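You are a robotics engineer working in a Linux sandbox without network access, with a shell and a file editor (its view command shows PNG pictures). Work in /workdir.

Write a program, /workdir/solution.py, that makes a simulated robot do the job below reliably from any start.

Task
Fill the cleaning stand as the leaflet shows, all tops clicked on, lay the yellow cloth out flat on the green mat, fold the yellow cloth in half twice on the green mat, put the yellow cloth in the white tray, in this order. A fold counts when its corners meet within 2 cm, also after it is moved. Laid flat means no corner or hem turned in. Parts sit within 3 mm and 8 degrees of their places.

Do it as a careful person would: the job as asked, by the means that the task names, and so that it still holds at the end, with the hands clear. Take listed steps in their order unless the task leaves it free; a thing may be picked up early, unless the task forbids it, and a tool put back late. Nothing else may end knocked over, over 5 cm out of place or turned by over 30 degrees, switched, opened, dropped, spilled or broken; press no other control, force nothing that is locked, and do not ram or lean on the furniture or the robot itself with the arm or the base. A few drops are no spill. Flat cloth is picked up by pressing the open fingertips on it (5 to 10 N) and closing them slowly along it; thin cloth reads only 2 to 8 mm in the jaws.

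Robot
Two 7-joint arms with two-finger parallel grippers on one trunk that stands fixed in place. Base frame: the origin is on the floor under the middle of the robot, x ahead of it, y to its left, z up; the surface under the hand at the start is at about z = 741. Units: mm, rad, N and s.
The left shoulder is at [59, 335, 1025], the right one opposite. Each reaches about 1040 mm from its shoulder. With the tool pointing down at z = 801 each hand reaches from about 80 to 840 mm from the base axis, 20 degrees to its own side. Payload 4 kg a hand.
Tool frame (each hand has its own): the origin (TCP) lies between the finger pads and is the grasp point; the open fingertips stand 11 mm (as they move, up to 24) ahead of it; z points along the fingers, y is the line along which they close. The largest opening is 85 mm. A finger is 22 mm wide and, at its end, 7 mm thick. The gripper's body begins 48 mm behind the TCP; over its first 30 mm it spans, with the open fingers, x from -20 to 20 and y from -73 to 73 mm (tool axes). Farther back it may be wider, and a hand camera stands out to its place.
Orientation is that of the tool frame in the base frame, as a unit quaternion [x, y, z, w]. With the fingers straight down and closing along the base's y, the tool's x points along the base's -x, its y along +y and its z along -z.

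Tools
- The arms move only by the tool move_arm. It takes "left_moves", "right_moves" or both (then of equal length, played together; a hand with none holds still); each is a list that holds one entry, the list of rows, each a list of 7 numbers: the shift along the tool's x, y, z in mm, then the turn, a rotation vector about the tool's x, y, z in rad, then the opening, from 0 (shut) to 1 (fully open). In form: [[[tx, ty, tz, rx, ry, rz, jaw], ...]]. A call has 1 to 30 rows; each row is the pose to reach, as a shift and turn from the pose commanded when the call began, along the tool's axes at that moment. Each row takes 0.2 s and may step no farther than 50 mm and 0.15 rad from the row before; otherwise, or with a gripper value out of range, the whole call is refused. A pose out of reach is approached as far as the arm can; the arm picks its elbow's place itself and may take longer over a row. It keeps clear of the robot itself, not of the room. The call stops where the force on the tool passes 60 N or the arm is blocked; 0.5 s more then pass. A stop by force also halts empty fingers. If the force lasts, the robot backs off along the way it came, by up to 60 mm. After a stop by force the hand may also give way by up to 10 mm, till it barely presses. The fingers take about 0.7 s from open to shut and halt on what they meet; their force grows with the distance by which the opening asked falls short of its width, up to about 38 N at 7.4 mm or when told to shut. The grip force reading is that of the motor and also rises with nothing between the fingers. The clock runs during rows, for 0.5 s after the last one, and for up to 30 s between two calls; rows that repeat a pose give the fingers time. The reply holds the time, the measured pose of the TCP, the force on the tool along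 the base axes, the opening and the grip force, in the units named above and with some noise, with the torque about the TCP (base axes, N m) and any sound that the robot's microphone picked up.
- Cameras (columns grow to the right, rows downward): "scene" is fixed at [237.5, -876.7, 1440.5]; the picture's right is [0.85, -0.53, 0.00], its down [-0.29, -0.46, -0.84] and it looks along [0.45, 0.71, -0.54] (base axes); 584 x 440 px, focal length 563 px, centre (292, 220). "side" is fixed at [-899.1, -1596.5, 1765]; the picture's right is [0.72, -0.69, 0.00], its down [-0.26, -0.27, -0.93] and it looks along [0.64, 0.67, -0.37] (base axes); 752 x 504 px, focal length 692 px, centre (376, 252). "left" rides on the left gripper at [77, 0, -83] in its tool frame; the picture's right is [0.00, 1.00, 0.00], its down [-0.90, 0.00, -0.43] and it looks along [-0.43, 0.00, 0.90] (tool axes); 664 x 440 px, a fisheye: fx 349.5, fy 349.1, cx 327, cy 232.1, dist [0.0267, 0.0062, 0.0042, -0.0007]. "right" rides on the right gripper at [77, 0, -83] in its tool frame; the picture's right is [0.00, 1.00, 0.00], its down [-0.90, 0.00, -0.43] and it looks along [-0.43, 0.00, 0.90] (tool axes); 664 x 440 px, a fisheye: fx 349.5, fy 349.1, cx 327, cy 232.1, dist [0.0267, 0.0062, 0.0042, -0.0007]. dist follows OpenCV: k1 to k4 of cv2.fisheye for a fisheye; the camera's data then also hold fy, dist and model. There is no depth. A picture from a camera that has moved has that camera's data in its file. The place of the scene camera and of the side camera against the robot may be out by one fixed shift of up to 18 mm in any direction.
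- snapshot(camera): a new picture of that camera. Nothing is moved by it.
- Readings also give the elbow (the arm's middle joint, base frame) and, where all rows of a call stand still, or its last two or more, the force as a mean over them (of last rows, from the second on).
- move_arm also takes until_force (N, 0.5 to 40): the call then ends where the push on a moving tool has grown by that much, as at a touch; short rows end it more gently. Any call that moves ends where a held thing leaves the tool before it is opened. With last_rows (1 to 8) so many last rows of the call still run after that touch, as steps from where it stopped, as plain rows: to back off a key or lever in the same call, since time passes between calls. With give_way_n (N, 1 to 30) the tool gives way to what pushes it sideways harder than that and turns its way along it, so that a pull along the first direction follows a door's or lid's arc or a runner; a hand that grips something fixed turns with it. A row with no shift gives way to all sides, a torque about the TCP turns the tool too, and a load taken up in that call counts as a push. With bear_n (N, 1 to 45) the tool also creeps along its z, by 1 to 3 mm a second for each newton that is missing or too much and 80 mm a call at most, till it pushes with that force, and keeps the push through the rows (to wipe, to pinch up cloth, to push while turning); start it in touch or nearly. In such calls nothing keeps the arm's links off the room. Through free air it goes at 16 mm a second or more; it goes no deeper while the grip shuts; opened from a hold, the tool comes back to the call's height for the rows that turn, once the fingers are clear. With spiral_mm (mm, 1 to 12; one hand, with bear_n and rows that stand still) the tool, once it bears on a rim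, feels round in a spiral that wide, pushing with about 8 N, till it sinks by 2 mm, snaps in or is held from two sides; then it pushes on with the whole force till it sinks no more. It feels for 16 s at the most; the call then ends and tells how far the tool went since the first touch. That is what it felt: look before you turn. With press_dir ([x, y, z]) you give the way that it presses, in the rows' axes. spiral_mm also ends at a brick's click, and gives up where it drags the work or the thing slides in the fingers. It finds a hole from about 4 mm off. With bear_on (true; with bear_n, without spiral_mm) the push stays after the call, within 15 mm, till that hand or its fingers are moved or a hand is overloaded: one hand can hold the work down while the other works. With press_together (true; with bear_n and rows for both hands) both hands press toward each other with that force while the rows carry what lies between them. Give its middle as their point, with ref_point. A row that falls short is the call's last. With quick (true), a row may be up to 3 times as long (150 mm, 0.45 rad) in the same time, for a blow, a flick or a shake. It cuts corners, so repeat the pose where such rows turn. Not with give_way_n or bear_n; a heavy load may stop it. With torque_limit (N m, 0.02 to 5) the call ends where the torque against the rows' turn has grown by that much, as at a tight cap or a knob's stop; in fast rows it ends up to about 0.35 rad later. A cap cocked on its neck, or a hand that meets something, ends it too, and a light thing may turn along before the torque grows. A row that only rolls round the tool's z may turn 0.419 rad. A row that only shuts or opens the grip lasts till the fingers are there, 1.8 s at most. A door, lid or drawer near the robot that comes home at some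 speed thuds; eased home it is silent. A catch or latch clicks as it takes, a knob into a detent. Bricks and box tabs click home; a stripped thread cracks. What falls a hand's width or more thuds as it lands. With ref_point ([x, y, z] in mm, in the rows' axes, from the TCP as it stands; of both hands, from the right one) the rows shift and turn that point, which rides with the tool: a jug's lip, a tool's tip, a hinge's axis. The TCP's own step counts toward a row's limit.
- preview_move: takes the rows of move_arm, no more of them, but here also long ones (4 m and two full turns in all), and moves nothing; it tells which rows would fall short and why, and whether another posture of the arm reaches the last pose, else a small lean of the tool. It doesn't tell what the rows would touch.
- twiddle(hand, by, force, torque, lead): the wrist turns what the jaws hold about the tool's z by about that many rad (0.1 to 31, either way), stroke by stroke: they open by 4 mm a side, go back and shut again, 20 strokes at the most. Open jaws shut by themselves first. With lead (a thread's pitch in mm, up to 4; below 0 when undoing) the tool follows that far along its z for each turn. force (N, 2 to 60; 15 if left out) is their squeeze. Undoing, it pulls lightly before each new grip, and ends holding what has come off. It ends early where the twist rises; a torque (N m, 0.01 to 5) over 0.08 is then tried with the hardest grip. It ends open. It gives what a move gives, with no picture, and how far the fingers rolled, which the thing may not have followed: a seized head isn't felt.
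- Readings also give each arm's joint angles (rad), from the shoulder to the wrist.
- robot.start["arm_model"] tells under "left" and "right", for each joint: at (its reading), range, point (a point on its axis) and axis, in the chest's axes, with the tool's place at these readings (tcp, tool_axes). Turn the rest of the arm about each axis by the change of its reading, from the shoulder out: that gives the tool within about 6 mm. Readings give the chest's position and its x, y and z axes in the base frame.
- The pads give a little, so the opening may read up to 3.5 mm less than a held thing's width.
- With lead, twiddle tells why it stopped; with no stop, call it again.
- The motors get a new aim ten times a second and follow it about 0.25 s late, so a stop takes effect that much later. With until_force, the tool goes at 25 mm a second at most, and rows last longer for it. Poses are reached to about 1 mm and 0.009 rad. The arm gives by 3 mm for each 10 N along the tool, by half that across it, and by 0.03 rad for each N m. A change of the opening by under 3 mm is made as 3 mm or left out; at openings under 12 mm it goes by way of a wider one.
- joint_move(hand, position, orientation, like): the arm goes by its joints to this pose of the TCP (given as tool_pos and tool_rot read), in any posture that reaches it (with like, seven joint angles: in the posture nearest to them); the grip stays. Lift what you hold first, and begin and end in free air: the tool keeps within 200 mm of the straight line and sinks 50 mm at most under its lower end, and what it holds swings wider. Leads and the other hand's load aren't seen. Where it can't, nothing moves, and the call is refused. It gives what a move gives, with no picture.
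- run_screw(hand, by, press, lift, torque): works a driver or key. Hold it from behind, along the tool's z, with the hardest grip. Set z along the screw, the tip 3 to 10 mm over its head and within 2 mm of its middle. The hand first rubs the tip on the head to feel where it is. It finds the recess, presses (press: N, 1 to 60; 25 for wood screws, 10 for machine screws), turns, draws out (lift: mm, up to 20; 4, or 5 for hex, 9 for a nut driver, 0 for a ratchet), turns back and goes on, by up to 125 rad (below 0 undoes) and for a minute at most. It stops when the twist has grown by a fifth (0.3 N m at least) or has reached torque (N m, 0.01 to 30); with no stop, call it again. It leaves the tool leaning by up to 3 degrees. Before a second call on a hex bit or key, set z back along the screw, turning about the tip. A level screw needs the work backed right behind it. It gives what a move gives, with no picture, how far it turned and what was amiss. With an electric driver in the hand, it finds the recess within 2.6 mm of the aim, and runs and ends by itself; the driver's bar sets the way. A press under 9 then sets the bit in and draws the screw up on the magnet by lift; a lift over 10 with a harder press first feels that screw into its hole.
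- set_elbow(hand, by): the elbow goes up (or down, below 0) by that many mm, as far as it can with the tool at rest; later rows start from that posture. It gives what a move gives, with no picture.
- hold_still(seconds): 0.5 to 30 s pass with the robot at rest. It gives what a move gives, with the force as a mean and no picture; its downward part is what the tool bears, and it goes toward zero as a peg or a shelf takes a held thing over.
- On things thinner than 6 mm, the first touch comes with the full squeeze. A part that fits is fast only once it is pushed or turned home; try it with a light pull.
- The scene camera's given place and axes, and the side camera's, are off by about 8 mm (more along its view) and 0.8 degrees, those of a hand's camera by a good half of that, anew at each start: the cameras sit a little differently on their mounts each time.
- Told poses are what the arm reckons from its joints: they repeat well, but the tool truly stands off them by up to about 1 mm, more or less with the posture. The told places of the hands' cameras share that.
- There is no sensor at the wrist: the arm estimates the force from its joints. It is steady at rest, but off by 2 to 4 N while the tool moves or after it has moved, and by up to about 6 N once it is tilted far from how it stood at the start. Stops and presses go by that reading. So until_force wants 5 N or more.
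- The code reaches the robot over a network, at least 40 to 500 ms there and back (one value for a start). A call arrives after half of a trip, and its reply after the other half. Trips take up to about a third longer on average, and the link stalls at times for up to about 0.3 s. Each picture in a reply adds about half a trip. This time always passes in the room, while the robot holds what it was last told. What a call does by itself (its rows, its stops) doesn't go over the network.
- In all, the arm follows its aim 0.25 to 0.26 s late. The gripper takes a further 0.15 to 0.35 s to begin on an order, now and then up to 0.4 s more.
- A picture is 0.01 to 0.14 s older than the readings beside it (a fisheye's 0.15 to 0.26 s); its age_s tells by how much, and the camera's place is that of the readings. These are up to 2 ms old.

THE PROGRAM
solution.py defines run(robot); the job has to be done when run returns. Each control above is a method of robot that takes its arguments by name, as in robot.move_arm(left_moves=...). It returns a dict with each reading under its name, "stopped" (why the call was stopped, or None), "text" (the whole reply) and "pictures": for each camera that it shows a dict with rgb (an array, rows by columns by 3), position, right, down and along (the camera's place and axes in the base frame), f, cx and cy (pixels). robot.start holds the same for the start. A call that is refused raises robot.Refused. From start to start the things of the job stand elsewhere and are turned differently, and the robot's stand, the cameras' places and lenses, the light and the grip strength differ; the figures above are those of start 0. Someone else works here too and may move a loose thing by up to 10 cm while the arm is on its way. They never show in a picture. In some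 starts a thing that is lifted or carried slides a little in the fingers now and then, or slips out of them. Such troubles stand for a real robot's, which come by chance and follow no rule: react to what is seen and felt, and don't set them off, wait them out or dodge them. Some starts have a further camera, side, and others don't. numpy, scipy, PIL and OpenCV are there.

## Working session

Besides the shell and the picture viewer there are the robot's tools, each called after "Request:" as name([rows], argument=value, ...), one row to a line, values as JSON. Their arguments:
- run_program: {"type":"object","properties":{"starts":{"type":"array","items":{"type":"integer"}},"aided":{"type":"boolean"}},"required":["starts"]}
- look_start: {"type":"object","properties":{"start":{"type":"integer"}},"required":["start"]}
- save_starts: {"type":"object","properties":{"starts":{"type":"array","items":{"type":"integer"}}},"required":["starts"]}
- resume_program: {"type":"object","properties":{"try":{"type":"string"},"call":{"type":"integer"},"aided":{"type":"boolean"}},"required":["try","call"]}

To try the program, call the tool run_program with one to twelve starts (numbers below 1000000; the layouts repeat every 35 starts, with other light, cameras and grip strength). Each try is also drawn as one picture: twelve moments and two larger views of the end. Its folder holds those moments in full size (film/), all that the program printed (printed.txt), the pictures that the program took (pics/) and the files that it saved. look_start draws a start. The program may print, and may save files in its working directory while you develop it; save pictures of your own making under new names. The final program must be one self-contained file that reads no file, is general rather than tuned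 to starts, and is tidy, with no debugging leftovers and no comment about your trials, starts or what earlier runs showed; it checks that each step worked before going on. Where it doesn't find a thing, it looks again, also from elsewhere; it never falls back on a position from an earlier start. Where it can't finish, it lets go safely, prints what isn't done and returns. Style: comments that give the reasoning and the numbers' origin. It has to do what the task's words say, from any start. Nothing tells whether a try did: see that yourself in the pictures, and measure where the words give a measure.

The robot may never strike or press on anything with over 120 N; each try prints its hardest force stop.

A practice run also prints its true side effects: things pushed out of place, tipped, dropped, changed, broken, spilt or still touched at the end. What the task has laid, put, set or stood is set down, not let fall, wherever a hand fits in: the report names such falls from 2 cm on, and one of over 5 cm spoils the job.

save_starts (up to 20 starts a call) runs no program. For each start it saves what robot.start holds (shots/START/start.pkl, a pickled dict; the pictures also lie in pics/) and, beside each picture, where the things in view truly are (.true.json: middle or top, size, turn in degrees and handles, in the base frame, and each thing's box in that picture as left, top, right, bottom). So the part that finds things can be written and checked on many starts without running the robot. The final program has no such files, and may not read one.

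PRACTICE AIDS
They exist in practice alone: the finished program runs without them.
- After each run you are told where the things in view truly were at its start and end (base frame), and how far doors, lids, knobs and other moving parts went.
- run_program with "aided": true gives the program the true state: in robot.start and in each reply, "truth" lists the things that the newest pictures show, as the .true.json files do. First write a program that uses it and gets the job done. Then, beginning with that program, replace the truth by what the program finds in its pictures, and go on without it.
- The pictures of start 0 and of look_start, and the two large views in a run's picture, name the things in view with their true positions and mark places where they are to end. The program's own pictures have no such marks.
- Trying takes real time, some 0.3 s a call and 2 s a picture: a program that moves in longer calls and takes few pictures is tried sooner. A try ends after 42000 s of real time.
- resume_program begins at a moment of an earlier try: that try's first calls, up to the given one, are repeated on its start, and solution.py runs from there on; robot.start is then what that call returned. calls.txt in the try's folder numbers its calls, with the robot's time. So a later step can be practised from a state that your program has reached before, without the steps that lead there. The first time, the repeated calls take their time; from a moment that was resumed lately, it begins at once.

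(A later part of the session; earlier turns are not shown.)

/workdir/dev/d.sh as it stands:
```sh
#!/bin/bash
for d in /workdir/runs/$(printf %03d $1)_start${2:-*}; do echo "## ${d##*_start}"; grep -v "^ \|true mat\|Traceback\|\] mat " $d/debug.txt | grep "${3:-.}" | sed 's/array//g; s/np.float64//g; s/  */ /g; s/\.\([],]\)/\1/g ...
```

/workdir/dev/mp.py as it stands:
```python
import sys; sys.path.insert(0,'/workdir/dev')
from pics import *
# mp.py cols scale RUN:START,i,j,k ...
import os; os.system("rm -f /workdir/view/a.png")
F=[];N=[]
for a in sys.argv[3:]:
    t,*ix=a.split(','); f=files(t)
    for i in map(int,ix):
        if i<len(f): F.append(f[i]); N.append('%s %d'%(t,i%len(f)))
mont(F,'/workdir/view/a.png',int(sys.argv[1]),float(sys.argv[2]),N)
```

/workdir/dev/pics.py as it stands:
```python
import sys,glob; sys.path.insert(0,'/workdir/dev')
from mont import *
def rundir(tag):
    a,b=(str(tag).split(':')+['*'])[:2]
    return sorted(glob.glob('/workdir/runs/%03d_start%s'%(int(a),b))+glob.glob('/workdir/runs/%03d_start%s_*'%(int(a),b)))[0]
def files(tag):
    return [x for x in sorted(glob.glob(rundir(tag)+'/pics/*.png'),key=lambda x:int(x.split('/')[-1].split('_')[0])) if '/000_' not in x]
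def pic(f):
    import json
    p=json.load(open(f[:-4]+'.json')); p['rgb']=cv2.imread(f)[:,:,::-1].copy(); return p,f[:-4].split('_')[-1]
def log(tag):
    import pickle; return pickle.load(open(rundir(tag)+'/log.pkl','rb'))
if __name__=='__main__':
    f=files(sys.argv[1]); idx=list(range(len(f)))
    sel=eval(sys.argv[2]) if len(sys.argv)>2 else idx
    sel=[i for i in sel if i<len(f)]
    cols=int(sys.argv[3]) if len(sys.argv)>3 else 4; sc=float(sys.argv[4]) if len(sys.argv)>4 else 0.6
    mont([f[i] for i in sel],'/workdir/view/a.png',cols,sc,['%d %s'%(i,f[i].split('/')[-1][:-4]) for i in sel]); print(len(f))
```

```bash
cd /workdir/dev; cat src/70_clothsight.py
```

```text
# ---------------------------------------------------------------- seeing the cloth

CLOTH = 297.0  # its side when it lies relaxed; it can be pushed together by some per cent
TRAY, TRAY_RIM = 212.0, 23.0  # the side of the tray's rim, and its height over the mat


def yellowness(view):
    """From -1 to 1, and 0 half way across the cloth's edge."""
    red, green_part, blue = cv2.split(cv2.GaussianBlur(view.colour, (0, 0), 0.7))
    return np.clip(4 * ((np.minimum(red, green_part) - blue) / (green_part + 0.03) - 0.31), -1, 1)


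def across(direction):
    return np.cross(UP, direction)


def square_radius(points, middle, yaw):
    """Half the side of the least square with that middle and yaw that holds the points."""
    return np.abs(((points - middle) @ turn(yaw * UP))[..., :2]).max()


def line_through(points):
    """The best straight line: a point, its direction from first to last, and the worst miss."""
    middle = points.mean(axis=0)
    direction = np.linalg.svd(points - middle, full_matrices=False)[2][0]
    direction *= np.sign(direction @ (points[-1] - points[0]))
    return middle, direction, np.abs((points - middle) @ across(direction)).max()


def hanging_tip(views, mat, top, depth=130):
    """The lowest 30 mm of the cloth that hangs from `top`, as those points (mat's axes) within
    `depth` of it along y that every view shows yellow, or all but one in which a finger hides them."""
    points = at_height(top, 0) + np.mgrid[-130:131:3, -depth:depth + 1:3, 50:int(top[2]) - 70:2].reshape(3, -1).T
    hidden = np.zeros(len(points))
    for view in views:
        pixels = np.rint(view.project(mat.to_base(points))).astype(int)
        inside = view.inside(pixels)
        columns, rows = pixels[inside].T
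        fingers = view.own_fingers()
        yellow = ndimage.binary_dilation(yellowness(view) > -0.25, iterations=2)  # edge on, the tip is very thin
        cloth = np.any([fingers, *blobs(yellow | fingers, 2000)], axis=0)
        hidden = hidden[inside] + fingers[rows, columns]
        keep = cloth[rows, columns] & (hidden < len(views) / 2)
        points, hidden = points[inside][keep], hidden[keep]
    if len(points) < 30:
        raise Trouble("the cloth does not hang from the hand")
    lowest = points[np.argmin(points[:, 2] + 10 * hidden)]
    return points[(np.abs(points - lowest) <= [40, 40, 30]).all(axis=1)]


def search_tray(views, mat):
    """The middle of the tray and the yaw of its sides (mat's axes), from its rim: a thin bright square."""
    pitch = 1.5
    x, y = np.meshgrid(np.arange(-100, 520, pitch), np.arange(-600, -30, pitch))
    grid = np.dstack([x, y, np.full_like(x, TRAY_RIM)])
    ridges = [cv2.morphologyEx(np.log(view.value + 0.05), cv2.MORPH_TOPHAT, disc(3)) for view in views]
    ridge = seen_from_above(views, [np.minimum(own / 0.08, 1) for own in ridges],
                            [view.own_fingers() for view in views], mat.to_base(grid))
    best = (0.0, None, None)
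    for yaw in np.arange(-np.pi / 4, np.pi / 4, 0.02):
        corners = 110 + ring(TRAY / np.sqrt(2) / pitch, 4) @ turn(UP * (yaw + np.pi / 4)).T
        square = cv2.polylines(np.zeros((221, 221), np.float32), [np.rint(corners[:, :2]).astype(np.int32)], True, 1.0)
        match = cv2.filter2D(ridge, -1, square / square.sum(), borderType=cv2.BORDER_CONSTANT)
        if match.max() > best[0]:
            best = (match.max(), at_height(grid.reshape(-1, 3)[np.argmax(match)], 0), yaw)
    print('tray', best, mat.to_base(best[1]), np.degrees(best[2] + mat.yaw)) #DEV
    return best[1:] if best[0] > 0.4 else None  # that share of the rim has to show


class Corner:
    """Where two stretches of an outline meet; both run away from there in steps of 1 mm."""

    def __init__(self, stretches):
        (a, first, bend_a), (b, second, bend_b) = (line_through(own[8:48]) for own in stretches)
        self.edges, self.inward = (first, second), unit(first + second)
        self.angle = wrap(bearing(second) - bearing(first))
        self.point = a + first * ((b - a) @ across(second)) / min(first @ across(second), -0.3)
        self.tip = stretches[0][0]
        # Below 1 for a corner of the cloth that lies open: square, sharp, and with straight edges.
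        self.flaw = max(abs(self.angle - np.pi / 2) / 0.3, norm(self.point - self.tip) / 8.5, max(bend_a, bend_b) / 2.4)


class Patch:
    """The cloth as one view from above shows it, in the mat's axes."""

    def __init__(self, view, mat):
        x, y = np.meshgrid(np.arange(BENCH_FRONT - 60, 460), np.arange(-680, BENCH_LEFT))
        self.mat, self.grid = mat, np.dstack([x, y, np.zeros_like(x)])
        yellow, known = self.yellow_in(view)
        if not (found := blobs(yellow, 4000)):
            raise Trouble("the yellow cloth is not in view")
        self.mask = ndimage.binary_fill_holes(found[0])
        self.whole = known[ndimage.binary_dilation(self.mask, iterations=3)].all()
        self.points = self.grid[self.mask]
        self.area, self.middle = len(self.points), self.points.mean(axis=0)
        self.depth = ndimage.distance_transform_edt(self.mask)  # how far inside the outline
        light = sample(np.log(view.colour[..., 1] + 0.05), view.project(mat.to_base(self.grid)))
        self.light = cv2.GaussianBlur(light, (0, 0), 1.5)
        # The outline runs anticlockwise in even steps of 1 mm.
        rim = ndimage.gaussian_filter1d(outline(self.mask)[::-1], 1.0, axis=0, mode="wrap") + self.grid[0, 0, :2]
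        walked = np.cumsum(np.linalg.norm(rim - np.roll(rim, 1, axis=0), axis=1))
        steps = np.arange(walked[-1])
        self.outline = np.column_stack([*(np.interp(steps, walked, axis) for axis in rim.T), 0 * steps])
        self.corners = sorted(map(self.corner_at, self.bends()), key=lambda corner: corner.flaw)

    def yellow_in(self, view):
        """Which points of the grid are yellow in that view, and which it shows at all.
        The sheen on a ridge is pale, so thin slits are closed."""
        pixels = view.project(self.mat.to_base(self.grid + 1.5 * UP))
        known = view.inside(pixels) & (sample(view.own_fingers().astype(np.float32), pixels) < 0.5)
        yellow = known & (sample(yellowness(view), pixels) > 0)
        return cv2.morphologyEx(yellow.astype(np.uint8), cv2.MORPH_CLOSE, disc(4)) > 0, known

    def still_there(self, view, point, radius):
        """Whether a close view shows the outline round that point where it was, within some 10 mm."""
        yellow, known = self.yellow_in(view)
        known &= np.linalg.norm(self.grid - point, axis=2) < radius
        rim = self.mask & ~ndimage.binary_erosion(self.mask)
        print('still', np.sum(known & (yellow != self.mask)) / max(np.sum(known & rim), 1), np.sum(known & rim)) #DEV
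        return np.sum(known & (yellow != self.mask)) <= 10 * np.sum(known & rim)

    def bends(self):
        """The steps at which the outline turns left sharply."""
        ahead, behind = np.roll(self.outline, -12, axis=0) - self.outline, self.outline - np.roll(self.outline, 12, axis=0)
        turning = np.arctan2(np.cross(behind, ahead)[:, 2], np.sum(behind * ahead, axis=1))
        return np.flatnonzero((turning > 0.6) & (turning == ndimage.maximum_filter1d(turning, 31, mode="wrap")))

    def corner_at(self, step):
        reach = np.arange(min(int(CLOTH), len(self.outline) // 2))
        return Corner([self.outline[(step + way * reach) % len(self.outline)] for way in (1, -1)])

    def farthest(self, direction):
        """The corner, good or bad, that lies farthest that way."""
        return max(self.corners or [self.corner_at(np.argmax(self.outline @ direction))],
                   key=lambda corner: corner.tip @ direction)

    def inward(self, point, radius=45):
        return unit(self.points[np.linalg.norm(self.points - point, axis=1) < radius].mean(axis=0) - point)

    def next_corner(self, held):
        """Of the corners on the robot's side, the outermost as seen from the held one at the left.
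        No cloth lies beyond the line between the two, where it would stay draped over it."""
        far = [corner for corner in self.corners if norm(corner.tip - at_height(held, 0)) > 130]
        return min(far or [self.farthest(-LEFT)], key=lambda corner: bearing(across(corner.tip - held)))

    def true_edges(self):
        """Pairs of open corners with a whole side between them; seen from outside, the left one first."""
        pairs = itertools.permutations([corner for corner in self.corners if corner.flaw < 1], 2)
        return [(left.point, right.point) for left, right in pairs
                if 0.88 * CLOTH < norm(side := right.point - left.point) < 1.05 * CLOTH
                and min(left.edges[0] @ side, -right.edges[1] @ side) > 0.95 * norm(side)]

    def shadows(self):
        """Where narrow shadows lie; smooth cloth has none."""
        return cv2.morphologyEx(self.light, cv2.MORPH_BLACKHAT, disc(7)) > 0.08

    def creases(self):
        """The area of those shadows, well inside the outline."""
        return np.sum(self.shadows() & (self.depth > 20))

    def flaw_at(self, corner):
        """Below 1 where the corner lies open. One that curls keeps its outline, but is 30 % darker, not 10."""
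        light = self.light[(self.depth > 4) & (np.linalg.norm(self.grid - corner.tip, axis=2) < 35)]
        return max(corner.flaw, (np.median(light) - light.min()) / 0.18 if len(light) else 0)

    def smooth_place(self):
        """As far out as smooth cloth leaves room for a pinch, best to the far left, where a
        folded cloth has its corners; and the radius of the largest smooth circle."""
        room = ndimage.distance_transform_edt(self.mask & ~self.shadows())[self.mask]
        worth = np.minimum(room, 42) + 0.01 * np.linalg.norm(self.points - self.middle + [10, 20, 0], axis=1)
        return self.points[np.argmax(worth)], room.max()

    def is_flat(self, slack):
        """Four true corners and the full size: no corner or hem is turned in. The least tuck shortens a side by 10 mm."""
        return (self.area > 0.95 * CLOTH ** 2 and self.side_lengths().min() > 0.97 * CLOTH - 1.5 * slack
                and max(map(self.flaw_at, self.four_corners())) < 1.15 + slack / 6)

    def is_rectangle(self, length, width, less=10, more=14, share=0.92):
        """Whether it fills a rectangle of about that size. Edges that miss each other by
        20 mm in a fold add 10 mm to the length, and the fold's bulge adds about 4 more."""
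        _, _, *size = self.box()
        excess = np.array(size) - [length, width]
        print('rectangle?', excess, self.area / np.prod(size), self.creases()) #DEV
        return -less < excess.min() and excess.max() < more and self.area > share * np.prod(size)

    def box(self):
        """The least rectangle round the cloth: its middle, the direction of the axis that
        points most nearly at the robot, and its length that way and across."""
        (x, y), _, degrees = cv2.minAreaRect(self.outline[:, :2].astype(np.float32))
        way = -heading(wrap(4 * np.radians(degrees)) / 4)
        return np.array([x, y, 0.0]), way, np.ptp(self.outline @ way), np.ptp(self.outline @ across(way))

    def four_corners(self):
        """Of a roughly rectangular cloth, anticlockwise from the near left one."""
        way = self.box()[1]
        return [self.farthest(heading(bearing(way) + (k - 0.5) * np.pi / 2)) for k in range(4)]

    def side_lengths(self):
        """The near, right, far and left side."""
        points = np.array([corner.point for corner in self.four_corners()])
        return np.linalg.norm(np.roll(points, -1, axis=0) - points, axis=1)
```

```bash
cd /workdir; for s in 95 75 83; do dev/d.sh 88 $s 'CLOTH\|beyond\|rectangle\|FLAT' 160 | tail -n 14; done; cd dev; python3 top.py 4 400 88:95,144,153 88:75,109,118 88:83,109,152,173,209,218,103,146,203
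```

```text
[580|p139] FLAT 0
[597|p144] CLOTH hang [[120, 187, 65], [-171, 172, 46], [-175, 177, 44], [121, 187, 65]] 0.12 t 1257.3
[607|p145] CLOTH [[23, 40, 1], [-261, 33, -21], [-265, 40, -18], [26, 42, 2]] 0.5 t 1281.3
[607|p145] rectangle? [-2.18 2.16] 0.9822022322288626 0
[617|p148] CLOTH shut [[23, 40, 1], [-271, 34, 14], [-271, 39, 18], [26, 42, 2]] 0.5 t 1311.0
[622|p149] CLOTH flipped [[23, 40, 1], [24, 32, 33], [17, 39, 37], [26, 42, 2]] 0.24 t 1324.4
[625|p151] CLOTH opened [[23, 40, 1], [12, 28, 51], [5, 38, 40], [26, 42, 2]] 0.24 t 1326.8
[640|p154] CLOTH [[23, 40, 1], [34, 41, 20], [18, 48, 18], [26, 42, 2]] 0.25 t 1369.0
[640|p154] beyond [10.33 8.34 0. ]
[640|p154] rectangle? [3.5 9.5] 0.9477431712191869 0
[648|p156] CLOTH [[23, 40, 1], [38, 40, 15], [23, 46, 15], [26, 42, 2]] 0.23 t 1384.3
[652|p157] CLOTH towed [[261, -186, 3], [268, -175, 12], [268, -175, 3], [262, -183, 5]] 0.21 t 1402.1
[667|p160] CLOTH [[261, -186, 3], [269, -179, 13], [268, -175, 3], [262, -183, 5]] 0.26 t 1432.7
[667|p160] rectangle? [2.22 0.6 ] 0.9737663532937307 0
[445|p104] FLAT 0
[462|p109] CLOTH hang [[119, 181, 57], [-176, 169, 47], [-178, 179, 44], [118, 189, 55]] 0.12 t 962.6
[472|p110] CLOTH [[24, 43, 2], [-264, 33, -18], [-270, 40, -11], [25, 44, 4]] 0.52 t 986.0
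[472|p110] rectangle? [2.08 4. ] 0.9725311079007023 0
[482|p113] CLOTH shut [[24, 43, 2], [-271, 33, 14], [-272, 40, 18], [25, 44, 4]] 0.52 t 1015.0
[487|p114] CLOTH flipped [[24, 43, 2], [27, 33, 32], [20, 40, 38], [26, 44, 4]] 0.24 t 1029.0
[490|p116] CLOTH opened [[24, 43, 2], [20, 34, 47], [12, 39, 45], [26, 45, 4]] 0.24 t 1031.3
[505|p119] CLOTH [[24, 43, 2], [36, 49, 8], [37, 54, 2], [26, 44, 4]] 0.27 t 1075.3
[505|p119] beyond [11.34 10.54 0. ]
[505|p119] rectangle? [ 4.68 10.12] 0.9617570015459421 0
[513|p121] CLOTH [[24, 43, 2], [36, 48, 7], [36, 54, 2], [26, 44, 4]] 0.24 t 1090.0
[517|p122] CLOTH towed [[85, -309, 4], [80, -296, 8], [77, -297, 4], [83, -307, 6]] 0.23 t 1109.2
[532|p125] CLOTH [[86, -310, 4], [80, -297, 9], [77, -297, 4], [83, -307, 6]] 0.25 t 1142.5
[532|p125] rectangle? [2.65 2.26] 0.965106728733567 0
[886|p203] CLOTH [[-42, 175, 4], [-23, -120, 3], [-275, -112, 7], [-241, 141, -85]] 0.82 t 2209.2
[905|p204] CLOTH [[113, 147, 5], [114, -142, 3], [-182, -135, 2], [-180, 155, 2]] 0.99 t 2261.5
[905|p204] FLAT 0
[922|p209] CLOTH hang [[-175, 185, 45], [115, 201, 74], [114, 200, 58], [-178, 184, 47]] 0.12 t 2302.6
[932|p210] CLOTH [[-264, 41, -2], [29, 22, 5], [28, 37, 4], [-267, 35, -7]] 0.49 t 2330.1
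[932|p210] rectangle? [3.99 0.02] 0.9738547379747263 80
[942|p213] CLOTH shut [[-263, 40, 21], [29, 22, 5], [28, 37, 4], [-267, 35, 18]] 0.49 t 2361.3
[944|p214] CLOTH flipped [[18, 35, 43], [31, 23, 7], [26, 37, 4], [29, 30, 40]] 0.24 t 2368.2
[947|p216] CLOTH opened [[12, 43, 39], [31, 23, 6], [27, 37, 4], [20, 37, 46]] 0.24 t 2371.2
[962|p219] CLOTH [[26, 50, 17], [31, 24, 3], [27, 37, 2], [36, 46, 15]] 0.26 t 2421.2
[962|p219] beyond [ 8.98 16.59 0. ]
[962|p219] rectangle? [ 0.97 12.68] 0.9539875318069234 2
[970|p221] CLOTH [[38, 42, 2], [31, 23, 4], [27, 37, 3], [42, 37, 2]] 0.24 t 2439.2
[975|p222] CLOTH towed [[174, -265, 4], [188, -267, 5], [174, -279, 5], [175, -261, 4]] 0.22 t 2461.5
```

View /workdir/view/a.png

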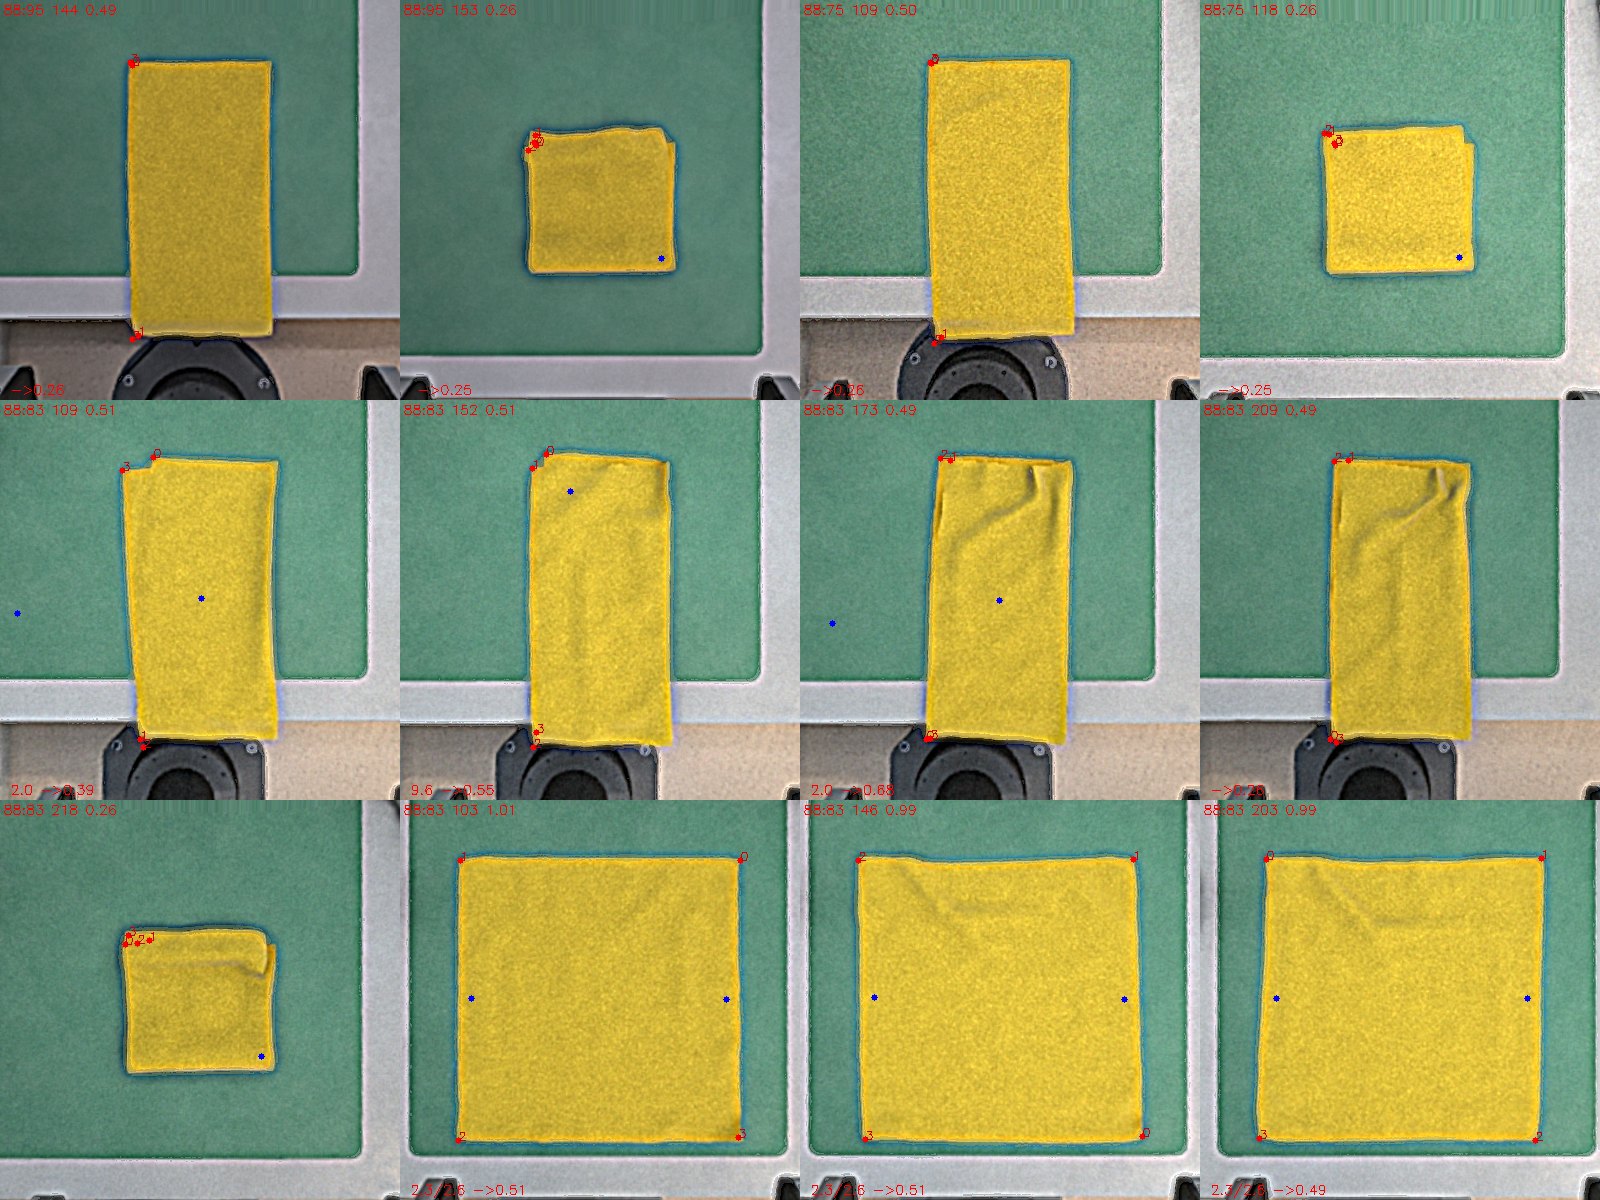

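```bash
cd /workdir/dev; python3 calls.py 88:83,905,927 -r -j| cut -c1-260; echo; python3 calls.py 88:83,916,927 -j | cut -c1-260; grep "\] mat" ../runs/088_start83/debug.txt;  cat src/75_clothhands.py
```

```text
88:83 906 joint [-0.2, 0.66, -0.63, 1.42, 0.4, 1.18, -2.09] [566.4, -249.9, 933.3] F [-2.4, -0.9, -1.1] o 84.8 [-0.171, 0.646, -0.564, 1.428, 0.36, 1.171, -2.056]  
88:83 907 move_ [0.0, 0.0, 0.0, 0.0, 0.0, 0.0, 0.59] [566.3, -249.8, 933.4] F [-2.4, -1.0, -1.0] o 50.2 [-0.171, 0.646, -0.564, 1.428, 0.36, 1.171, -2.056]  
88:83 908 joint [0.47, 0.68, 0.21, 1.25, -0.14, 1.22, 1.36] [566.3, -249.7, 933.4] F [-1.2, -0.8, -1.2] o 50.2 [-0.171, 0.646, -0.564, 1.428, 0.36, 1.171, -2.056]  
88:83 909 move_ 0 [566.4, -249.8, 933.4] F [-1.2, -0.8, -1.2] o 50.2 [-0.171, 0.646, -0.564, 1.428, 0.36, 1.171, -2.056]  
88:83 910 move_ [-60.28, 0.32, 90.32, -0.0, -0.0, 0.0, 0.59] [568.3, -188.8, 842.6] F [-2.0, -2.1, -0.4] o 50.2 [-0.023, 0.787, -0.51, 1.485, 0.428, 0.984, -2.224]  
88:83 913 move_ 0 [568.4, -189.0, 842.8] F [-1.9, -3.0, -0.6] o 50.2 [-0.023, 0.785, -0.51, 1.485, 0.426, 0.984, -2.222]  
88:83 914 move_ 0 [568.4, -189.0, 842.8] F [-2.0, -2.6, -0.2] o 50.2 [-0.023, 0.785, -0.51, 1.485, 0.426, 0.984, -2.222] stopped in row 8 (left hand): the force on the tool changed by as much as w 
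88:83 915 move_ [0.67, -0.6, 39.8, 0.0, -0.0, -0.0, 0.59] [569.2, -189.5, 802.9] F [-1.7, -1.4, 0.0] o 50.2 [-0.003, 0.841, -0.471, 1.515, 0.449, 0.894, -2.238]  
88:83 916 move_ [0.21, 0.18, 53.9, 0.0, -0.0, -0.0, 0.59] [569.4, -189.7, 772.4] F [-2.2, -2.0, 1.2] o 50.2 [0.016, 0.885, -0.436, 1.539, 0.468, 0.82, -2.248] stopped in row 9 (right hand): the force on the tool changed by as much as  
88:83 917 move_ [0.0, 0.0, 0.0, 0.0, 0.0, 0.0, 0.0] [570.1, -189.0, 775.2] F [-2.6, -1.6, 7.1] o 2.6 [0.012, 0.88, -0.438, 1.539, 0.463, 0.819, -2.238]  
88:83 920 move_ [-0.65, -0.93, -87.79, -0.01, 0.01, -0.0, 0.0] [569.4, -189.3, 858.9] F [-1.4, -1.2, -0.1] o 2.3 [-0.009, 0.761, -0.49, 1.463, 0.396, 1.019, -2.196]  
88:83 921 move_ [-302.16, -120.72, -97.12, 0.42, 0.05, -1.55, 0.0] [703.7, 107.8, 953.2] F [-2.7, -2.6, -0.4] o 2.3 [0.422, 1.059, -0.689, 0.614, 0.661, 1.213, -0.853]  
88:83 923 move_ [-36.79, 214.92, 121.79, -0.23, -0.3, 0.0, 0.0] [704.1, -73.4, 781.7] F [-1.8, -1.7, 0.5] o 2.3 [0.213, 1.265, -0.663, 0.651, 0.649, 1.351, -0.648]  
88:83 924 move_ [0.0, 0.0, 0.0, 0.0, 0.0, 0.0, 0.0] [704.1, -73.3, 781.8] F [-1.7, -1.7, 0.5] o 2.3 [0.213, 1.265, -0.663, 0.651, 0.649, 1.351, -0.648]  
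88:83 925 move_ [-85.2, 84.54, 0.28, -0.0, -0.01, 0.0, 0.0] [614.8, -153.4, 781.5] F [-1.9, -2.1, 0.1] o 2.3 [-0.024, 1.037, -0.691, 1.286, 0.681, 1.061, -0.799]  
88:83 926 move_ [-0.25, 48.12, -29.8, 0.0, 0.0, 0.0, 0.71] [612.7, -202.4, 810.6] F [-1.7, -1.3, -0.3] o 60.4 [-0.133, 0.974, -0.724, 1.335, 0.667, 1.086, -0.737]  
88:83 927 move_ [-0.53, 0.19, -133.69, 0.0, 0.0, -0.0, 0.71] [612.6, -202.2, 944.9] F [-1.5, -1.5, 0.4] o 60.4 [-0.136, 0.824, -0.792, 1.162, 0.562, 1.374, -0.644]  

88:83 916 move_ 0 [581.6, 73.7, 772.5] F [0.8, -0.5, 1.1] o 50.5 [0.532, 0.923, 0.147, 1.328, -0.148, 0.899, 1.269] stopped in row 9 (right hand): the force on the tool changed by as much as  
88:83 917 move_ [0.0, 0.0, 0.0, 0.0, 0.0, 0.0, 0.0] [582.2, 73.1, 775.4] F [-1.5, -1.3, 8.1] o 2.3 [0.532, 0.918, 0.145, 1.33, -0.145, 0.899, 1.264]  
88:83 920 move_ [0.14, -0.79, -87.59, -0.01, -0.0, 0.0, 0.0] [582.0, 73.3, 858.7] F [0.4, -0.7, -0.4] o 2.3 [0.531, 0.81, 0.147, 1.25, -0.117, 1.094, 1.243]  
88:83 921 move_ [-44.72, 134.79, -92.16, 0.0, 0.0, -1.57, 0.0] [449.9, 124.8, 951.7] F [0.1, -0.2, 0.5] o 2.3 [0.867, 0.428, 0.55, 1.688, -0.244, 1.093, -0.199]  
88:83 923 move_ [-0.61, 186.19, 170.69, -0.0, -0.0, -0.0, 0.0] [440.7, -61.5, 780.7] F [1.1, -0.4, -0.3] o 2.3 [1.037, 0.876, 0.426, 1.477, -0.422, 0.885, -0.428]  
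88:83 924 move_ [0.0, 0.0, 0.0, 0.0, 0.0, 0.0, 0.0] [440.7, -61.3, 780.8] F [1.2, -0.2, -0.3] o 2.3 [1.037, 0.876, 0.428, 1.477, -0.422, 0.885, -0.428]  
88:83 925 move_ [-84.93, 85.07, -0.18, -0.0, 0.0, -0.0, 0.0] [351.6, -142.7, 781.7] F [1.2, 0.8, -0.2] o 2.3 [1.264, 0.892, 0.456, 1.447, -0.457, 0.908, -0.623]  
88:83 926 move_ [0.01, 48.18, -29.71, 0.0, 0.0, 0.0, 0.71] [349.8, -190.7, 810.7] F [1.8, -0.3, -0.8] o 59.7 [1.29, 0.927, 0.471, 1.246, -0.435, 1.065, -0.73]  
88:83 927 move_ [-0.34, 0.54, -133.59, -0.0, -0.0, -0.0, 0.71] [349.9, -189.9, 945.0] F [0.5, -0.5, 0.6] o 59.7 [1.283, 0.784, 0.499, 1.07, -0.36, 1.365, -0.798]  
[54|p14] mat [608.04 -64.51 749.29] -2.604019650089554 399.7718795184094 [ 1.25  3.92 -1.85  0.26  0.07 -0.35 -0.5 ] [-7.75 -4.94 -1.42  0.3  -0.22  0.13 -0.3 ] 0.17676840458171003

# ---------------------------------------------------------------- handling cloth

SIDES = {"left": 1, "right": -1}
AHEAD, LEFT = heading(0), heading(np.pi / 2)
SIDEWAYS = 1.35  # the pitch of a hand that reaches for hanging cloth
LAYER = 0.9  # the cloth's thickness under a fingertip
THINNEST = 0.5  # empty jaws read less
TWO_LAYERS, EIGHT_LAYERS = 3.0, 5.0  # openings that hold them with about 3 and 13 N; crushed, they would pucker
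PINCH = 50.0  # the fingers gather this much cloth; less gives no fold that they can hold


def park(rig, hand):
    rig.jaws[hand] = FULL_OPENING
    rig.swing_to(hand, [300, 300, 1030] if hand == "left" else [400, -450, 1030], tool_rot(0))


def park_both(rig):
    for hand in sorted(HANDS, key=lambda hand: rig.pos(hand)[0]):
        with contextlib.suppress(Trouble):
            park(rig, hand)


class ClothHands:
    """Pinches, carries and lays cloth. Places are those of the shut fingertips, and
    they and all yaws are in the mat's axes."""

    def __init__(self, rig, bench):
        self.rig, self.bench, self.mat = rig, bench, bench.mat
        self.holding = set()
        self.tray = None  # its middle and yaw

    def pose(self, tips, rot):
        """The tool's pose with the fingertips' lowest edge at the height of `tips`."""
        return self.mat.to_base(tips) - tip_ahead(0) * rot[:, 2] + UP * (10 * abs(rot[2, 0]) + 7 * abs(rot[2, 1])), rot

    def tips(self, hand):
        pos, rot = self.rig.pose(hand)
        return (pos - self.pose(np.zeros(3), rot)[0]) @ self.mat.rot

    def yaw(self, hand):
        return yaw_and_lean(self.rig.rot(hand))[0] - self.mat.yaw

    def reaching(self, hand, tips, rot):
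        """That pose, with the fingers tipped away from the shoulder as far as the reach demands."""
        arm = self.rig.arms[hand]
        axis = np.cross(heading(arm.outward(self.mat.to_base(tips))), UP)
        for lean in np.arange(0, 1.2, 0.02):
            pose = self.pose(tips, turn(axis * lean) @ rot)
            if arm.spare_reach(*pose) > 10 + min(tips[2] / 10, 20):
                break
        return pose

    def pinch_pose(self, hand, middle, yaws, rim_gap=40):
        """A pose with both fingertips on the cloth, at the first of these yaws that will do.
        For more reach the hand may only tip about the line along which it closes."""
        if abs(square_radius(middle, *self.tray) - TRAY / 2) < rim_gap:
            raise Trouble("the tray's rim is in the way")
        for pitch, yaw in itertools.product((0, -0.1, 0.1, -0.2, 0.2, -0.3, 0.3, -0.45, 0.45, 0.6, 0.75, 0.9), yaws):
            pos, rot = self.pose(middle, pitched(self.mat.yaw + yaw, pitch))
            if (self.bench.clearance((pos, rot), PINCH, self.bench.cloud()) > 5
                    and all(self.rig.can_work_at(hand, pos + height * UP, rot) for height in (0, 70))):
                return pos, rot
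        raise Trouble("the cloth is out of reach")

    def see(self, place, whole=True, hand="right"):
        """Look down on the cloth; it is looked for all along the bench if it is not at `place`."""
        elsewhere = [(-30, -60, 0), (-60, -370, 0), (-60, 200, 0), (120, -250, 0)]
        for attempt in range(8):
            target = self.mat.to_base(place)
            pitch = np.interp(target[0], [760, 1000], [0.25, 0.8])  # far places can only be seen aslant
            view = self.rig.look_at(hand, target, 435 + 10 * attempt, pitched(self.mat.yaw, pitch), 0.23)
            try:
                patch = Patch(view, self.mat)
            except Trouble:
                place = elsewhere[attempt % 4]
                continue
            print('patch', patch.whole, '%.2f' % (patch.area / CLOTH ** 2), 'box', np.round(patch.box()[2:]), patch.side_lengths().round(), np.array([c.flaw for c in patch.four_corners()]).round(1)); CLOTH_(self.mat, snap=False) #DEV
            if patch.whole or not whole:
                return patch
            place = patch.middle
        raise Trouble("the yellow cloth is not in view")

    def approach(self, patch, poses, seen_within, opening=PINCH):
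        """Bring open hands over their poses, and see that the cloth has not been moved meanwhile."""
        rig, middle = self.rig, np.mean([pos for pos, _ in poses.values()], axis=0)
        for hand, (pos, rot) in sorted(poses.items(), reverse=True):
            rig.jaws[hand] = opening
            rig.swing_to(hand, pos + 160 * UP + 60 * unit(pos - middle), rot, ASIDE[hand] * (len(poses) > 1))
        rig.travel({hand: [(pos + 70 * UP, rot)] for hand, (pos, rot) in poses.items()})
        if seen_within and not all(patch.still_there(rig.look(hand), at_height(self.tips(hand), 0), seen_within)
                                   for hand in poses):
            raise Trouble("the cloth is no longer where it was")

    def touch(self, hand, pos, rot):
        self.rig.go(hand, pos + 30 * UP, rot)
        self.rig.feel(hand, pos - 24 * UP, rot, stride=5)
        print('felt', hand, self.tips(hand), 'pitch %.2f' % rot[2, 0]) #DEV

    def gather(self, poses):
        """Press the open fingertips on the cloth and close them slowly along it.
        Of layers that lie flat on each other, this takes the top one alone."""
        rig = self.rig
        for hand, pose in poses.items():
            self.touch(hand, *pose)
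        rig.fingers(poses, [PINCH, PINCH, *np.linspace(PINCH, 0, 15), 0, 0, 0], bear_n=7)
        print('pinched', *[(hand, rig.opening(hand), self.tips(hand)[2].round(1)) for hand in poses]); [rig.look(hand) for hand in poses] #DEV
        self.holding |= set(poses)
        self.check_hold()

    def pinch(self, patch, poses, seen_within=190):
        self.approach(patch, poses, seen_within)
        self.gather(poses)

    def pinch_corner(self, patch, corner, inward):
        """A pinch that takes all four layers of the folded cloth: one finger pins them down
        inside the corner, and the other, lower by their thickness, sweeps in along the mat."""
        rig, opening, way = self.rig, PINCH + 12, self.mat.rot @ inward
        pos, rot = self.pinch_pose("right", corner + (PINCH - opening / 2) * inward, [bearing(inward) - np.pi / 2], 32)

        def rolled(jaw):
            """The tool's axes at that opening, and the way from the pinning fingertip to the TCP."""
            axes = turn(np.cross(way, UP) * 4 * LAYER / max(jaw + 7, 26)) @ rot  # a fingertip is 7 mm thick
            return axes, -axes @ [0, np.copysign(jaw / 2, way @ axes[:, 1]), tip_ahead(opening)]

        axes, arm = rolled(opening)
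        pose = pos + tip_ahead(opening) * (rot - axes)[:, 2], axes
        self.approach(patch, {"right": pose}, 150, opening)
        self.touch("right", *pose)
        pin, jaws = rig.pos("right") - arm, np.pad(np.linspace(opening, EIGHT_LAYERS, 18), (2, 3), "edge")
        rig.send({"right": [(*rig.row_to("right", pin + rolled(jaw)[1], rolled(jaw)[0]), jaw) for jaw in jaws]}, bear_n=9)
        print('edge pinched', self.rig.opening('right'), self.tips('right'), corner + PINCH * inward); self.rig.look('right'); CLOTH_(self.mat, snap=False) #DEV
        self.holding.add("right")
        self.check_hold()

    def shut_on(self, hand):
        """Close the fingers without pressing on anything; tells whether they caught cloth."""
        jaw = self.rig.jaws[hand]
        self.rig.fingers([hand], [*np.linspace(jaw, 0, 8), 0, 0, 0])
        print('shut', hand, self.tips(hand), self.rig.opening(hand)); self.rig.look(hand) #DEV
        if self.rig.opening(hand) > THINNEST:
            self.holding.add(hand)
        else:
            self.rig.fingers([hand], [jaw])
        return hand in self.holding

    def take_lowest_corner(self, hand, holder):
        """Take what hangs lowest from the other hand: that can only be a corner. The hand
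        comes from the side with its camera underneath, which looks level at a pitch of 1.1."""
        rig, side, top, widths = self.rig, SIDES[hand], self.tips(holder), {}
        outward, yaw = side * self.mat.rot @ LEFT, self.mat.yaw + side * np.pi / 2
        rig.jaws[hand] = FULL_OPENING
        rig.swing_to(hand, self.mat.to_base(at_height(top, 265)) + 190 * outward, pitched(yaw, -1.1))
        # The corner has to hang edge on, or the fingers would only push it away.
        for spin in side * np.array([-1.6, -0.9, -0.2, 0.5]):
            self.carry({holder: [(top, spin, 0)] * 3})
            widths[spin] = np.ptp(hanging_tip([rig.look(hand)], self.mat, top, depth=0)[:, 0])
            if widths[spin] < 42:
                break
        self.carry({holder: [(top, min(widths, key=widths.get), 0)]})
        height, views = hanging_tip([rig.look(hand)], self.mat, top, depth=0)[:, 2].min(), []
        for x, y in ((-110, 150), (90, 150), (0, 130)):
            rig.go(hand, self.mat.to_base(at_height(top, height + 50) + x * AHEAD) + y * outward, within=10)
            views.append(rig.look(hand))
        tip = hanging_tip(views, self.mat, top)
        grip = at_height(tip.mean(axis=0), max(tip[:, 2].min() + 26, 105))  # the camera stays off the bench
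        print('lowest', hand, np.round(list(widths.values())), height, grip); CLOTH_(self.mat, 'hanging', False) #DEV
        rot = pitched(yaw, -SIDEWAYS)
        pos = self.mat.to_base(grip) - 5 * rot[:, 2]
        rig.jaws[hand] = 70
        rig.travel({hand: [(pos + 90 * outward, rot), (pos, rot)]}, stride=15)
        if not self.shut_on(hand):
            rig.go(hand, pos + 140 * outward, within=10)
        return hand in self.holding

    def hand_over(self, hand):
        """The other hand hangs the cloth up, this one takes its lowest corner, and the two come level."""
        holder, side = min(set(HANDS) - {hand}), SIDES[hand]
        if hand in self.holding:
            self.release([hand])
        self.carry({holder: [(at_height(self.mat.to_local([530, -15 - 115 * side, 0]), 480), -side * np.pi / 2, 0)]})
        if not any(self.take_lowest_corner(hand, holder) for _ in range(3)):
            raise Trouble("the fingers miss the hanging corner")
        middle, half, _ = self.grips()
        angles = np.linspace(0.3, np.pi / 2, 5)
        spokes = [(half - 8) * (side * np.sin(angle) * LEFT - np.cos(angle) * UP) for angle in angles]
        least_pitch = 0.7 * (half < 100)  # upright, the hands can't come closer than 170 mm
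        print('chord', 2 * half) #DEV
        self.carry({hand: [(middle + spoke, side * np.pi / 2, -max(SIDEWAYS * np.cos(angle), least_pitch))
                           for spoke, angle in zip(spokes, angles)],
                    holder: [(middle - spoke, yaw, 0)
                             for spoke, yaw in zip(spokes, np.linspace(self.yaw(holder), -side * np.pi / 2, 5))]})

    def has_hold(self):
        return all(self.rig.opening(hand) > THINNEST and self.rig.squeeze(hand) > 0.6 for hand in self.holding)

    def check_hold(self):
        if not self.has_hold():
            raise Trouble("the cloth is not in the fingers")

    def tighten(self):
        """For a light grip. The jaws may lag, miss the opening by 1 mm, or at first squeeze hard and then grip anew."""
        rig = self.rig
        for step, hand in itertools.product((0, 0.5, 0.5, 0, 0.5, 0, 0), sorted(self.holding)):
            if not 2.8 < rig.squeeze(hand) < 22:
                rig.fingers([hand], [rig.jaws[hand] - step * (rig.squeeze(hand) < 22)] * 8)
                print('tighten', hand, self.rig.jaws[hand], self.rig.opening(hand), self.rig.squeeze(hand)) #DEV
        self.check_hold()

    def carry(self, paths, stride=30):
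        """Move the hands together, each through its list of (tips, yaw, pitch)."""
        self.rig.travel({hand: [self.reaching(hand, tips, pitched(self.mat.yaw + yaw, pitch)) for tips, yaw, pitch in path]
                         for hand, path in paths.items()}, within=8, stride=stride)
        self.check_hold()

    def grips(self):
        """The middle between the hands that hold, half their distance, and the yaw that they face."""
        left, right = (self.tips(hand if hand in self.holding else min(self.holding)) for hand in HANDS)
        return (left + right) / 2, norm(left - right) / 2, bearing(across(right - left))

    def carry_abreast(self, path, half, stride=30, left_lower=0.0):
        """Both hands, 2 * half apart, take their middle through a list of (place, yaw)."""
        paths = {}
        for hand, side in SIDES.items():
            askew = wrap(self.yaw(hand) - self.grips()[2])  # on the way, the pads come in line with the cloth
            turns = np.linspace(askew, np.copysign(np.pi / 2, askew), len(path))
            drops = [left_lower * (side > 0)] * (len(path) - 1) + [0]
            paths[hand] = [(place + side * half * across(heading(yaw)) - drop * UP, yaw + own, 0)
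                           for (place, yaw), own, drop in zip(path, turns, drops)]
        self.carry(paths, stride)

    def widen(self, half):
        """Draw the hands apart till they are 2 * half apart, or the cloth is taut."""
        _, apart, yaw = self.grips()

        def routes(run):
            return {hand: [(self.rig.pos(hand) + side * run * across(heading(self.mat.yaw + yaw)), self.rig.rot(hand))]
                    for hand, side in SIDES.items()}

        if half > apart + 3 and self.rig.play(routes(half - apart), stride=3, until_force=7):
            self.rig.travel(routes(-6), within=8)
        print('widen', half, apart, self.grips()[1]) #DEV
        self.check_hold()

    def release(self, hands, opening=45):
        self.holding -= set(hands)
        self.rig.fingers(hands, [15, opening, opening])
        self.lift(hands)

    def lift(self, hands):
        """Draw the fingers back along themselves, then rise clear of all that stands on the bench."""
        routes = {}
        for hand in hands:
            pos, rot = self.rig.pose(hand)
            pos = pos - 45 * rot[:, 2]
            routes[hand] = [(self.rig.arms[hand].within_reach(own, rot), rot)
                            for own in (pos, at_height(pos, max(pos[2], self.mat.centre[2] + 195)))]
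        if self.rig.play(routes, stride=30):  # the robot also stops where cloth parts from open fingers
            self.rig.travel({hand: own[-1:] for hand, own in routes.items()}, within=60, stride=30)

    def slide(self, ways, moves, spin=0.0, **options):
        """Move hands from where they are, each along its way and turning by `spin`, through (run, rise, opening)."""
        self.holding = set()
        self.rig.send({hand: [(*[run * self.mat.rot @ way + rise * UP, run * spin * UP] @ self.rig.rot(hand), jaw)
                              for run, rise, jaw in moves] for hand, way in ways.items()}, **options)
        print('slid', *[(self.tips(h).round(), self.rig.force(h)) for h in ways], self.rig.state['stopped']) #DEV
        self.lift(ways)

    def iron(self, patch, corner):
        """Take a pucker out of a corner: one hand presses on it, and the other, which
        presses harder on the cloth's middle, draws it out from under those fingers."""
        way = unit(patch.middle - corner.tip)
        presser, hand = sorted(HANDS, key=lambda hand: SIDES[hand] * way[1])
        poses = {hand: self.pose(corner.tip + 230 * way, self.pinch_pose(hand, corner.tip + 305 * way, [0])[1]),
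                 presser: self.pinch_pose(presser, corner.tip + 20 * way, [0], 15)}
        self.approach(patch, poses, 0, 0)
        for own, pose in poses.items():
            self.touch(own, *pose)
        self.rig.fingers([presser], [0] * 8, bear_n=5, bear_on=True)
        self.slide({hand: way}, [(run, 0, 0) for run in (0, 0, *np.linspace(0, 75, 20))], bear_n=20)
        self.lift([presser])

    def keep_one_hold(self):
        """After a mishap: one hand keeps what it has, and the other gets clear. Tells whether one had anything."""
        keepers = [hand for hand in sorted(self.holding) if self.rig.opening(hand) > THINNEST]
        if keepers:
            other = min(set(HANDS) - {keepers[0]})
            self.release([other])
            park(self.rig, other)
        return bool(keepers)

    def let_go(self):
        """After a mishap: set the cloth down if it still hangs from a hand, and get both hands clear."""
        rig = self.rig
        keepers = [hand for hand in HANDS if rig.jaws[hand] == 0 and rig.opening(hand) > THINNEST
                   and (self.tips(hand)[2] > 130 or self.tips(hand)[0] < BENCH_FRONT + 40)][-1:]
        self.holding = set()
        for hand in sorted(HANDS, key=keepers.count):
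            with contextlib.suppress(Trouble):
                if hand in keepers:
                    spot = np.array([-60, 60 * SIDES[hand] - 60, 0])
                    rig.play({hand: [(rig.pos(hand) + max(200 - self.tips(hand)[2], 0) * UP, rig.rot(hand))]})
                    rig.swing_to(hand, *self.pose(at_height(spot, 250), pitched(self.mat.yaw + SIDES[hand], 0)))
                    self.carry({hand: [(at_height(spot, 50), SIDES[hand], 0)]})
            with contextlib.suppress(Trouble):
                self.release([hand])
                if keepers:
                    park(rig, hand)
        park_both(rig)


def laying_path(end, way, hang, drag):
    """Places through which cloth that hangs that far down is laid out behind the hands.
    The start is shallow, so that the hem is dragged out by `drag` mm rather than tucked under."""
    start = at_height(end - way * (hang - end[2] + drag), hang + 15)
    return [start + 40 * UP, start, start + way * (drag + 50) - 60 * UP, end]
```

```bash
cd /workdir; dev/d.sh 88 83 'FLAT\|abreast\|CLOTH hang \|felt\|pinched\|slid' 160 | grep -A7 FLAT; dev/d.sh 88 83 'placed' 160;  ls runs | grep "start13$\|start48$\|start83$\|start118$"; cd dev; python3 cs.py 62 | grep "^48"; python3 mp.py 4 0.6 88:83,107,108,150,151,171,172,207,208
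```

```text
[466|p104] FLAT 0
[475|p106] felt left [-32.97 132.85 -0.62] pitch 0.00
[477|p106] felt right [ -34.32 -134.69 -0.85] pitch 0.00
[478|p106] pinched ('left', 2.3, (2.5)) ('right', 2.6, (2.7))
[482|p108] abreast 132.89944117255598 [ 1.6 -1.8 -0.7] [-2.2 -1.5 -0.1]
[483|p109] CLOTH hang [[122, 200, 70], [-173, 186, 47], [-186, 181, 45], [110, 185, 40]] 0.11 t 1136.0
[487|p109] slid (([-253, -138, 37]), ([ 0.2, -0.9, -1.3])) (([ 12, -139, 37]), ([-0.6, -1. , -1. ])) None
[499|p110] felt right [-114.49 -24.57 -0.33] pitch 0.00
--
[656|p147] FLAT 0
[665|p149] felt left [-32.64 129.36 -0.57] pitch 0.00
[667|p149] felt right [ -34.65 -133.34 -0.92] pitch 0.00
[668|p149] pinched ('left', 2.3, (2.5)) ('right', 2.6, (2.4))
[672|p151] abreast 130.5975970723413 [ 1.6 -1.2 0.5] [-2. -2.4 0.1]
[673|p152] CLOTH hang [[122, 177, 63], [107, 188, 53], [-183, 190, 47], [-167, 178, 46]] 0.12 t 1649.0
[677|p152] slid (([-252, -137, 37]), ([ 1.8, -1.1, -0.2])) (([ 10, -138, 37]), ([-1.8, -0.7, 0.7])) None
[689|p153] felt right [-0.16 0.47 -0.22] pitch 0.00
--
[758|p168] FLAT 0
[767|p170] felt left [-32.62 135.33 -0.73] pitch 0.00
[769|p170] felt right [ -32.55 -127.3 -0.72] pitch 0.00
[770|p170] pinched ('left', 2.3, (2.4)) ('right', 2.3, (2.4))
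[774|p172] abreast 130.53589204035836 [ 1.3 -0.7 0.1] [-1.2 -1.2 -0.5]
[775|p173] CLOTH hang [[-177, 181, 45], [110, 206, 64], [113, 155, 60], [-177, 177, 47]] 0.12 t 1914.2
[779|p173] slid (([-252, -137, 38]), ([ 0.8, -1.2, -1. ])) (([ 10, -138, 37]), ([-1.3, -0.4, -1.6])) None
[791|p174] felt right [-114.39 -35.53 -0.14] pitch 0.00
--
[905|p204] FLAT 0
[914|p206] felt left [-32.52 136.87 -0.62] pitch 0.00
[916|p206] felt right [ -32.77 -126.88 -0.66] pitch 0.00
[917|p206] pinched ('left', 2.3, (2.3)) ('right', 2.6, (2.1))
[921|p208] abreast 131.10506719225347 [ 0.1 -0.2 0.5] [-2.7 -2.6 -0.4]
[922|p209] CLOTH hang [[-175, 185, 45], [115, 201, 74], [114, 200, 58], [-178, 184, 47]] 0.12 t 2302.6
[926|p209] slid (([-252, -138, 38]), ([ 1.8, -0.3, -0.8])) (([ 11, -138, 38]), ([-1.7, -1.3, -0.3])) None
[968|p220] felt right [-91.57 -93.4 -3.22] pitch 0.00
## 83
[82|p22] placed ([695.0, 339.0, 800.0], 0) ([695.0, 339.0, 800.0], 0)
[97|p26] placed ([692.0, 284.0, 796.0], 0) ([692.0, 284.0, 796.0], 0)
[113|p30] placed ([690.0, 236.0, 790.0], 0) ([690.0, 236.0, 790.0], 0)
[128|p34] placed ([689.0, 202.0, 793.0], 0) ([689.0, 202.0, 793.0], 0)
[144|p38] placed ([688.0, 173.0, 790.0], 0) ([688.0, 173.0, 790.0], 0)
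[173|p44] placed ([694.0, 338.0, 835.0], 0) ([694.0, 338.0, 800.0], 0)
[199|p50] placed ([690.0, 202.0, 825.0], 0) ([690.0, 202.0, 793.0], 0)
[238|p57] placed ([691.0, 236.0, 818.0], 0) ([691.0, 236.0, 790.0], 0)
[294|p67] placed ([693.0, 285.0, 850.0], 1) ([693.0, 285.0, 796.0], 0)
053_start13
062_start48
088_start83
48: stand(2 troubles) | .25#89 r3.2 l2.1 c298 .44#98 P3.2 .74#101 | .92#102 f1.5 P3.2/2.3 .79#108 | 1.00#109 FLAT P2.3/3.7 | .49#115 oh28/26 R(-1,3,0.97,0) F3.2:1.3/2.1:10.9 | .26#124 S22 R(2,9,0.96,0) E4.8 S22 | .27#129 S34 R(23,3,0.92,0) !( is no place to take hold of the cloth) | .27#130 S34 P4.8 l2.1 c294 .48#139 P2.8 .66#142 | .99#143 f1.5 P10.8/2.3 .83#149 | 1.00#150 FLAT P2.3/2.3 | .50#156 oh24/25 R(7,3,0.97,0) F9.9:1.3/2.3:15.6 | .25#165 S9 R(3,6,0.95,0) E5.5 S9 | .24#170 S12 R(2,-0.4,0.96,0) in-23 Done.
```

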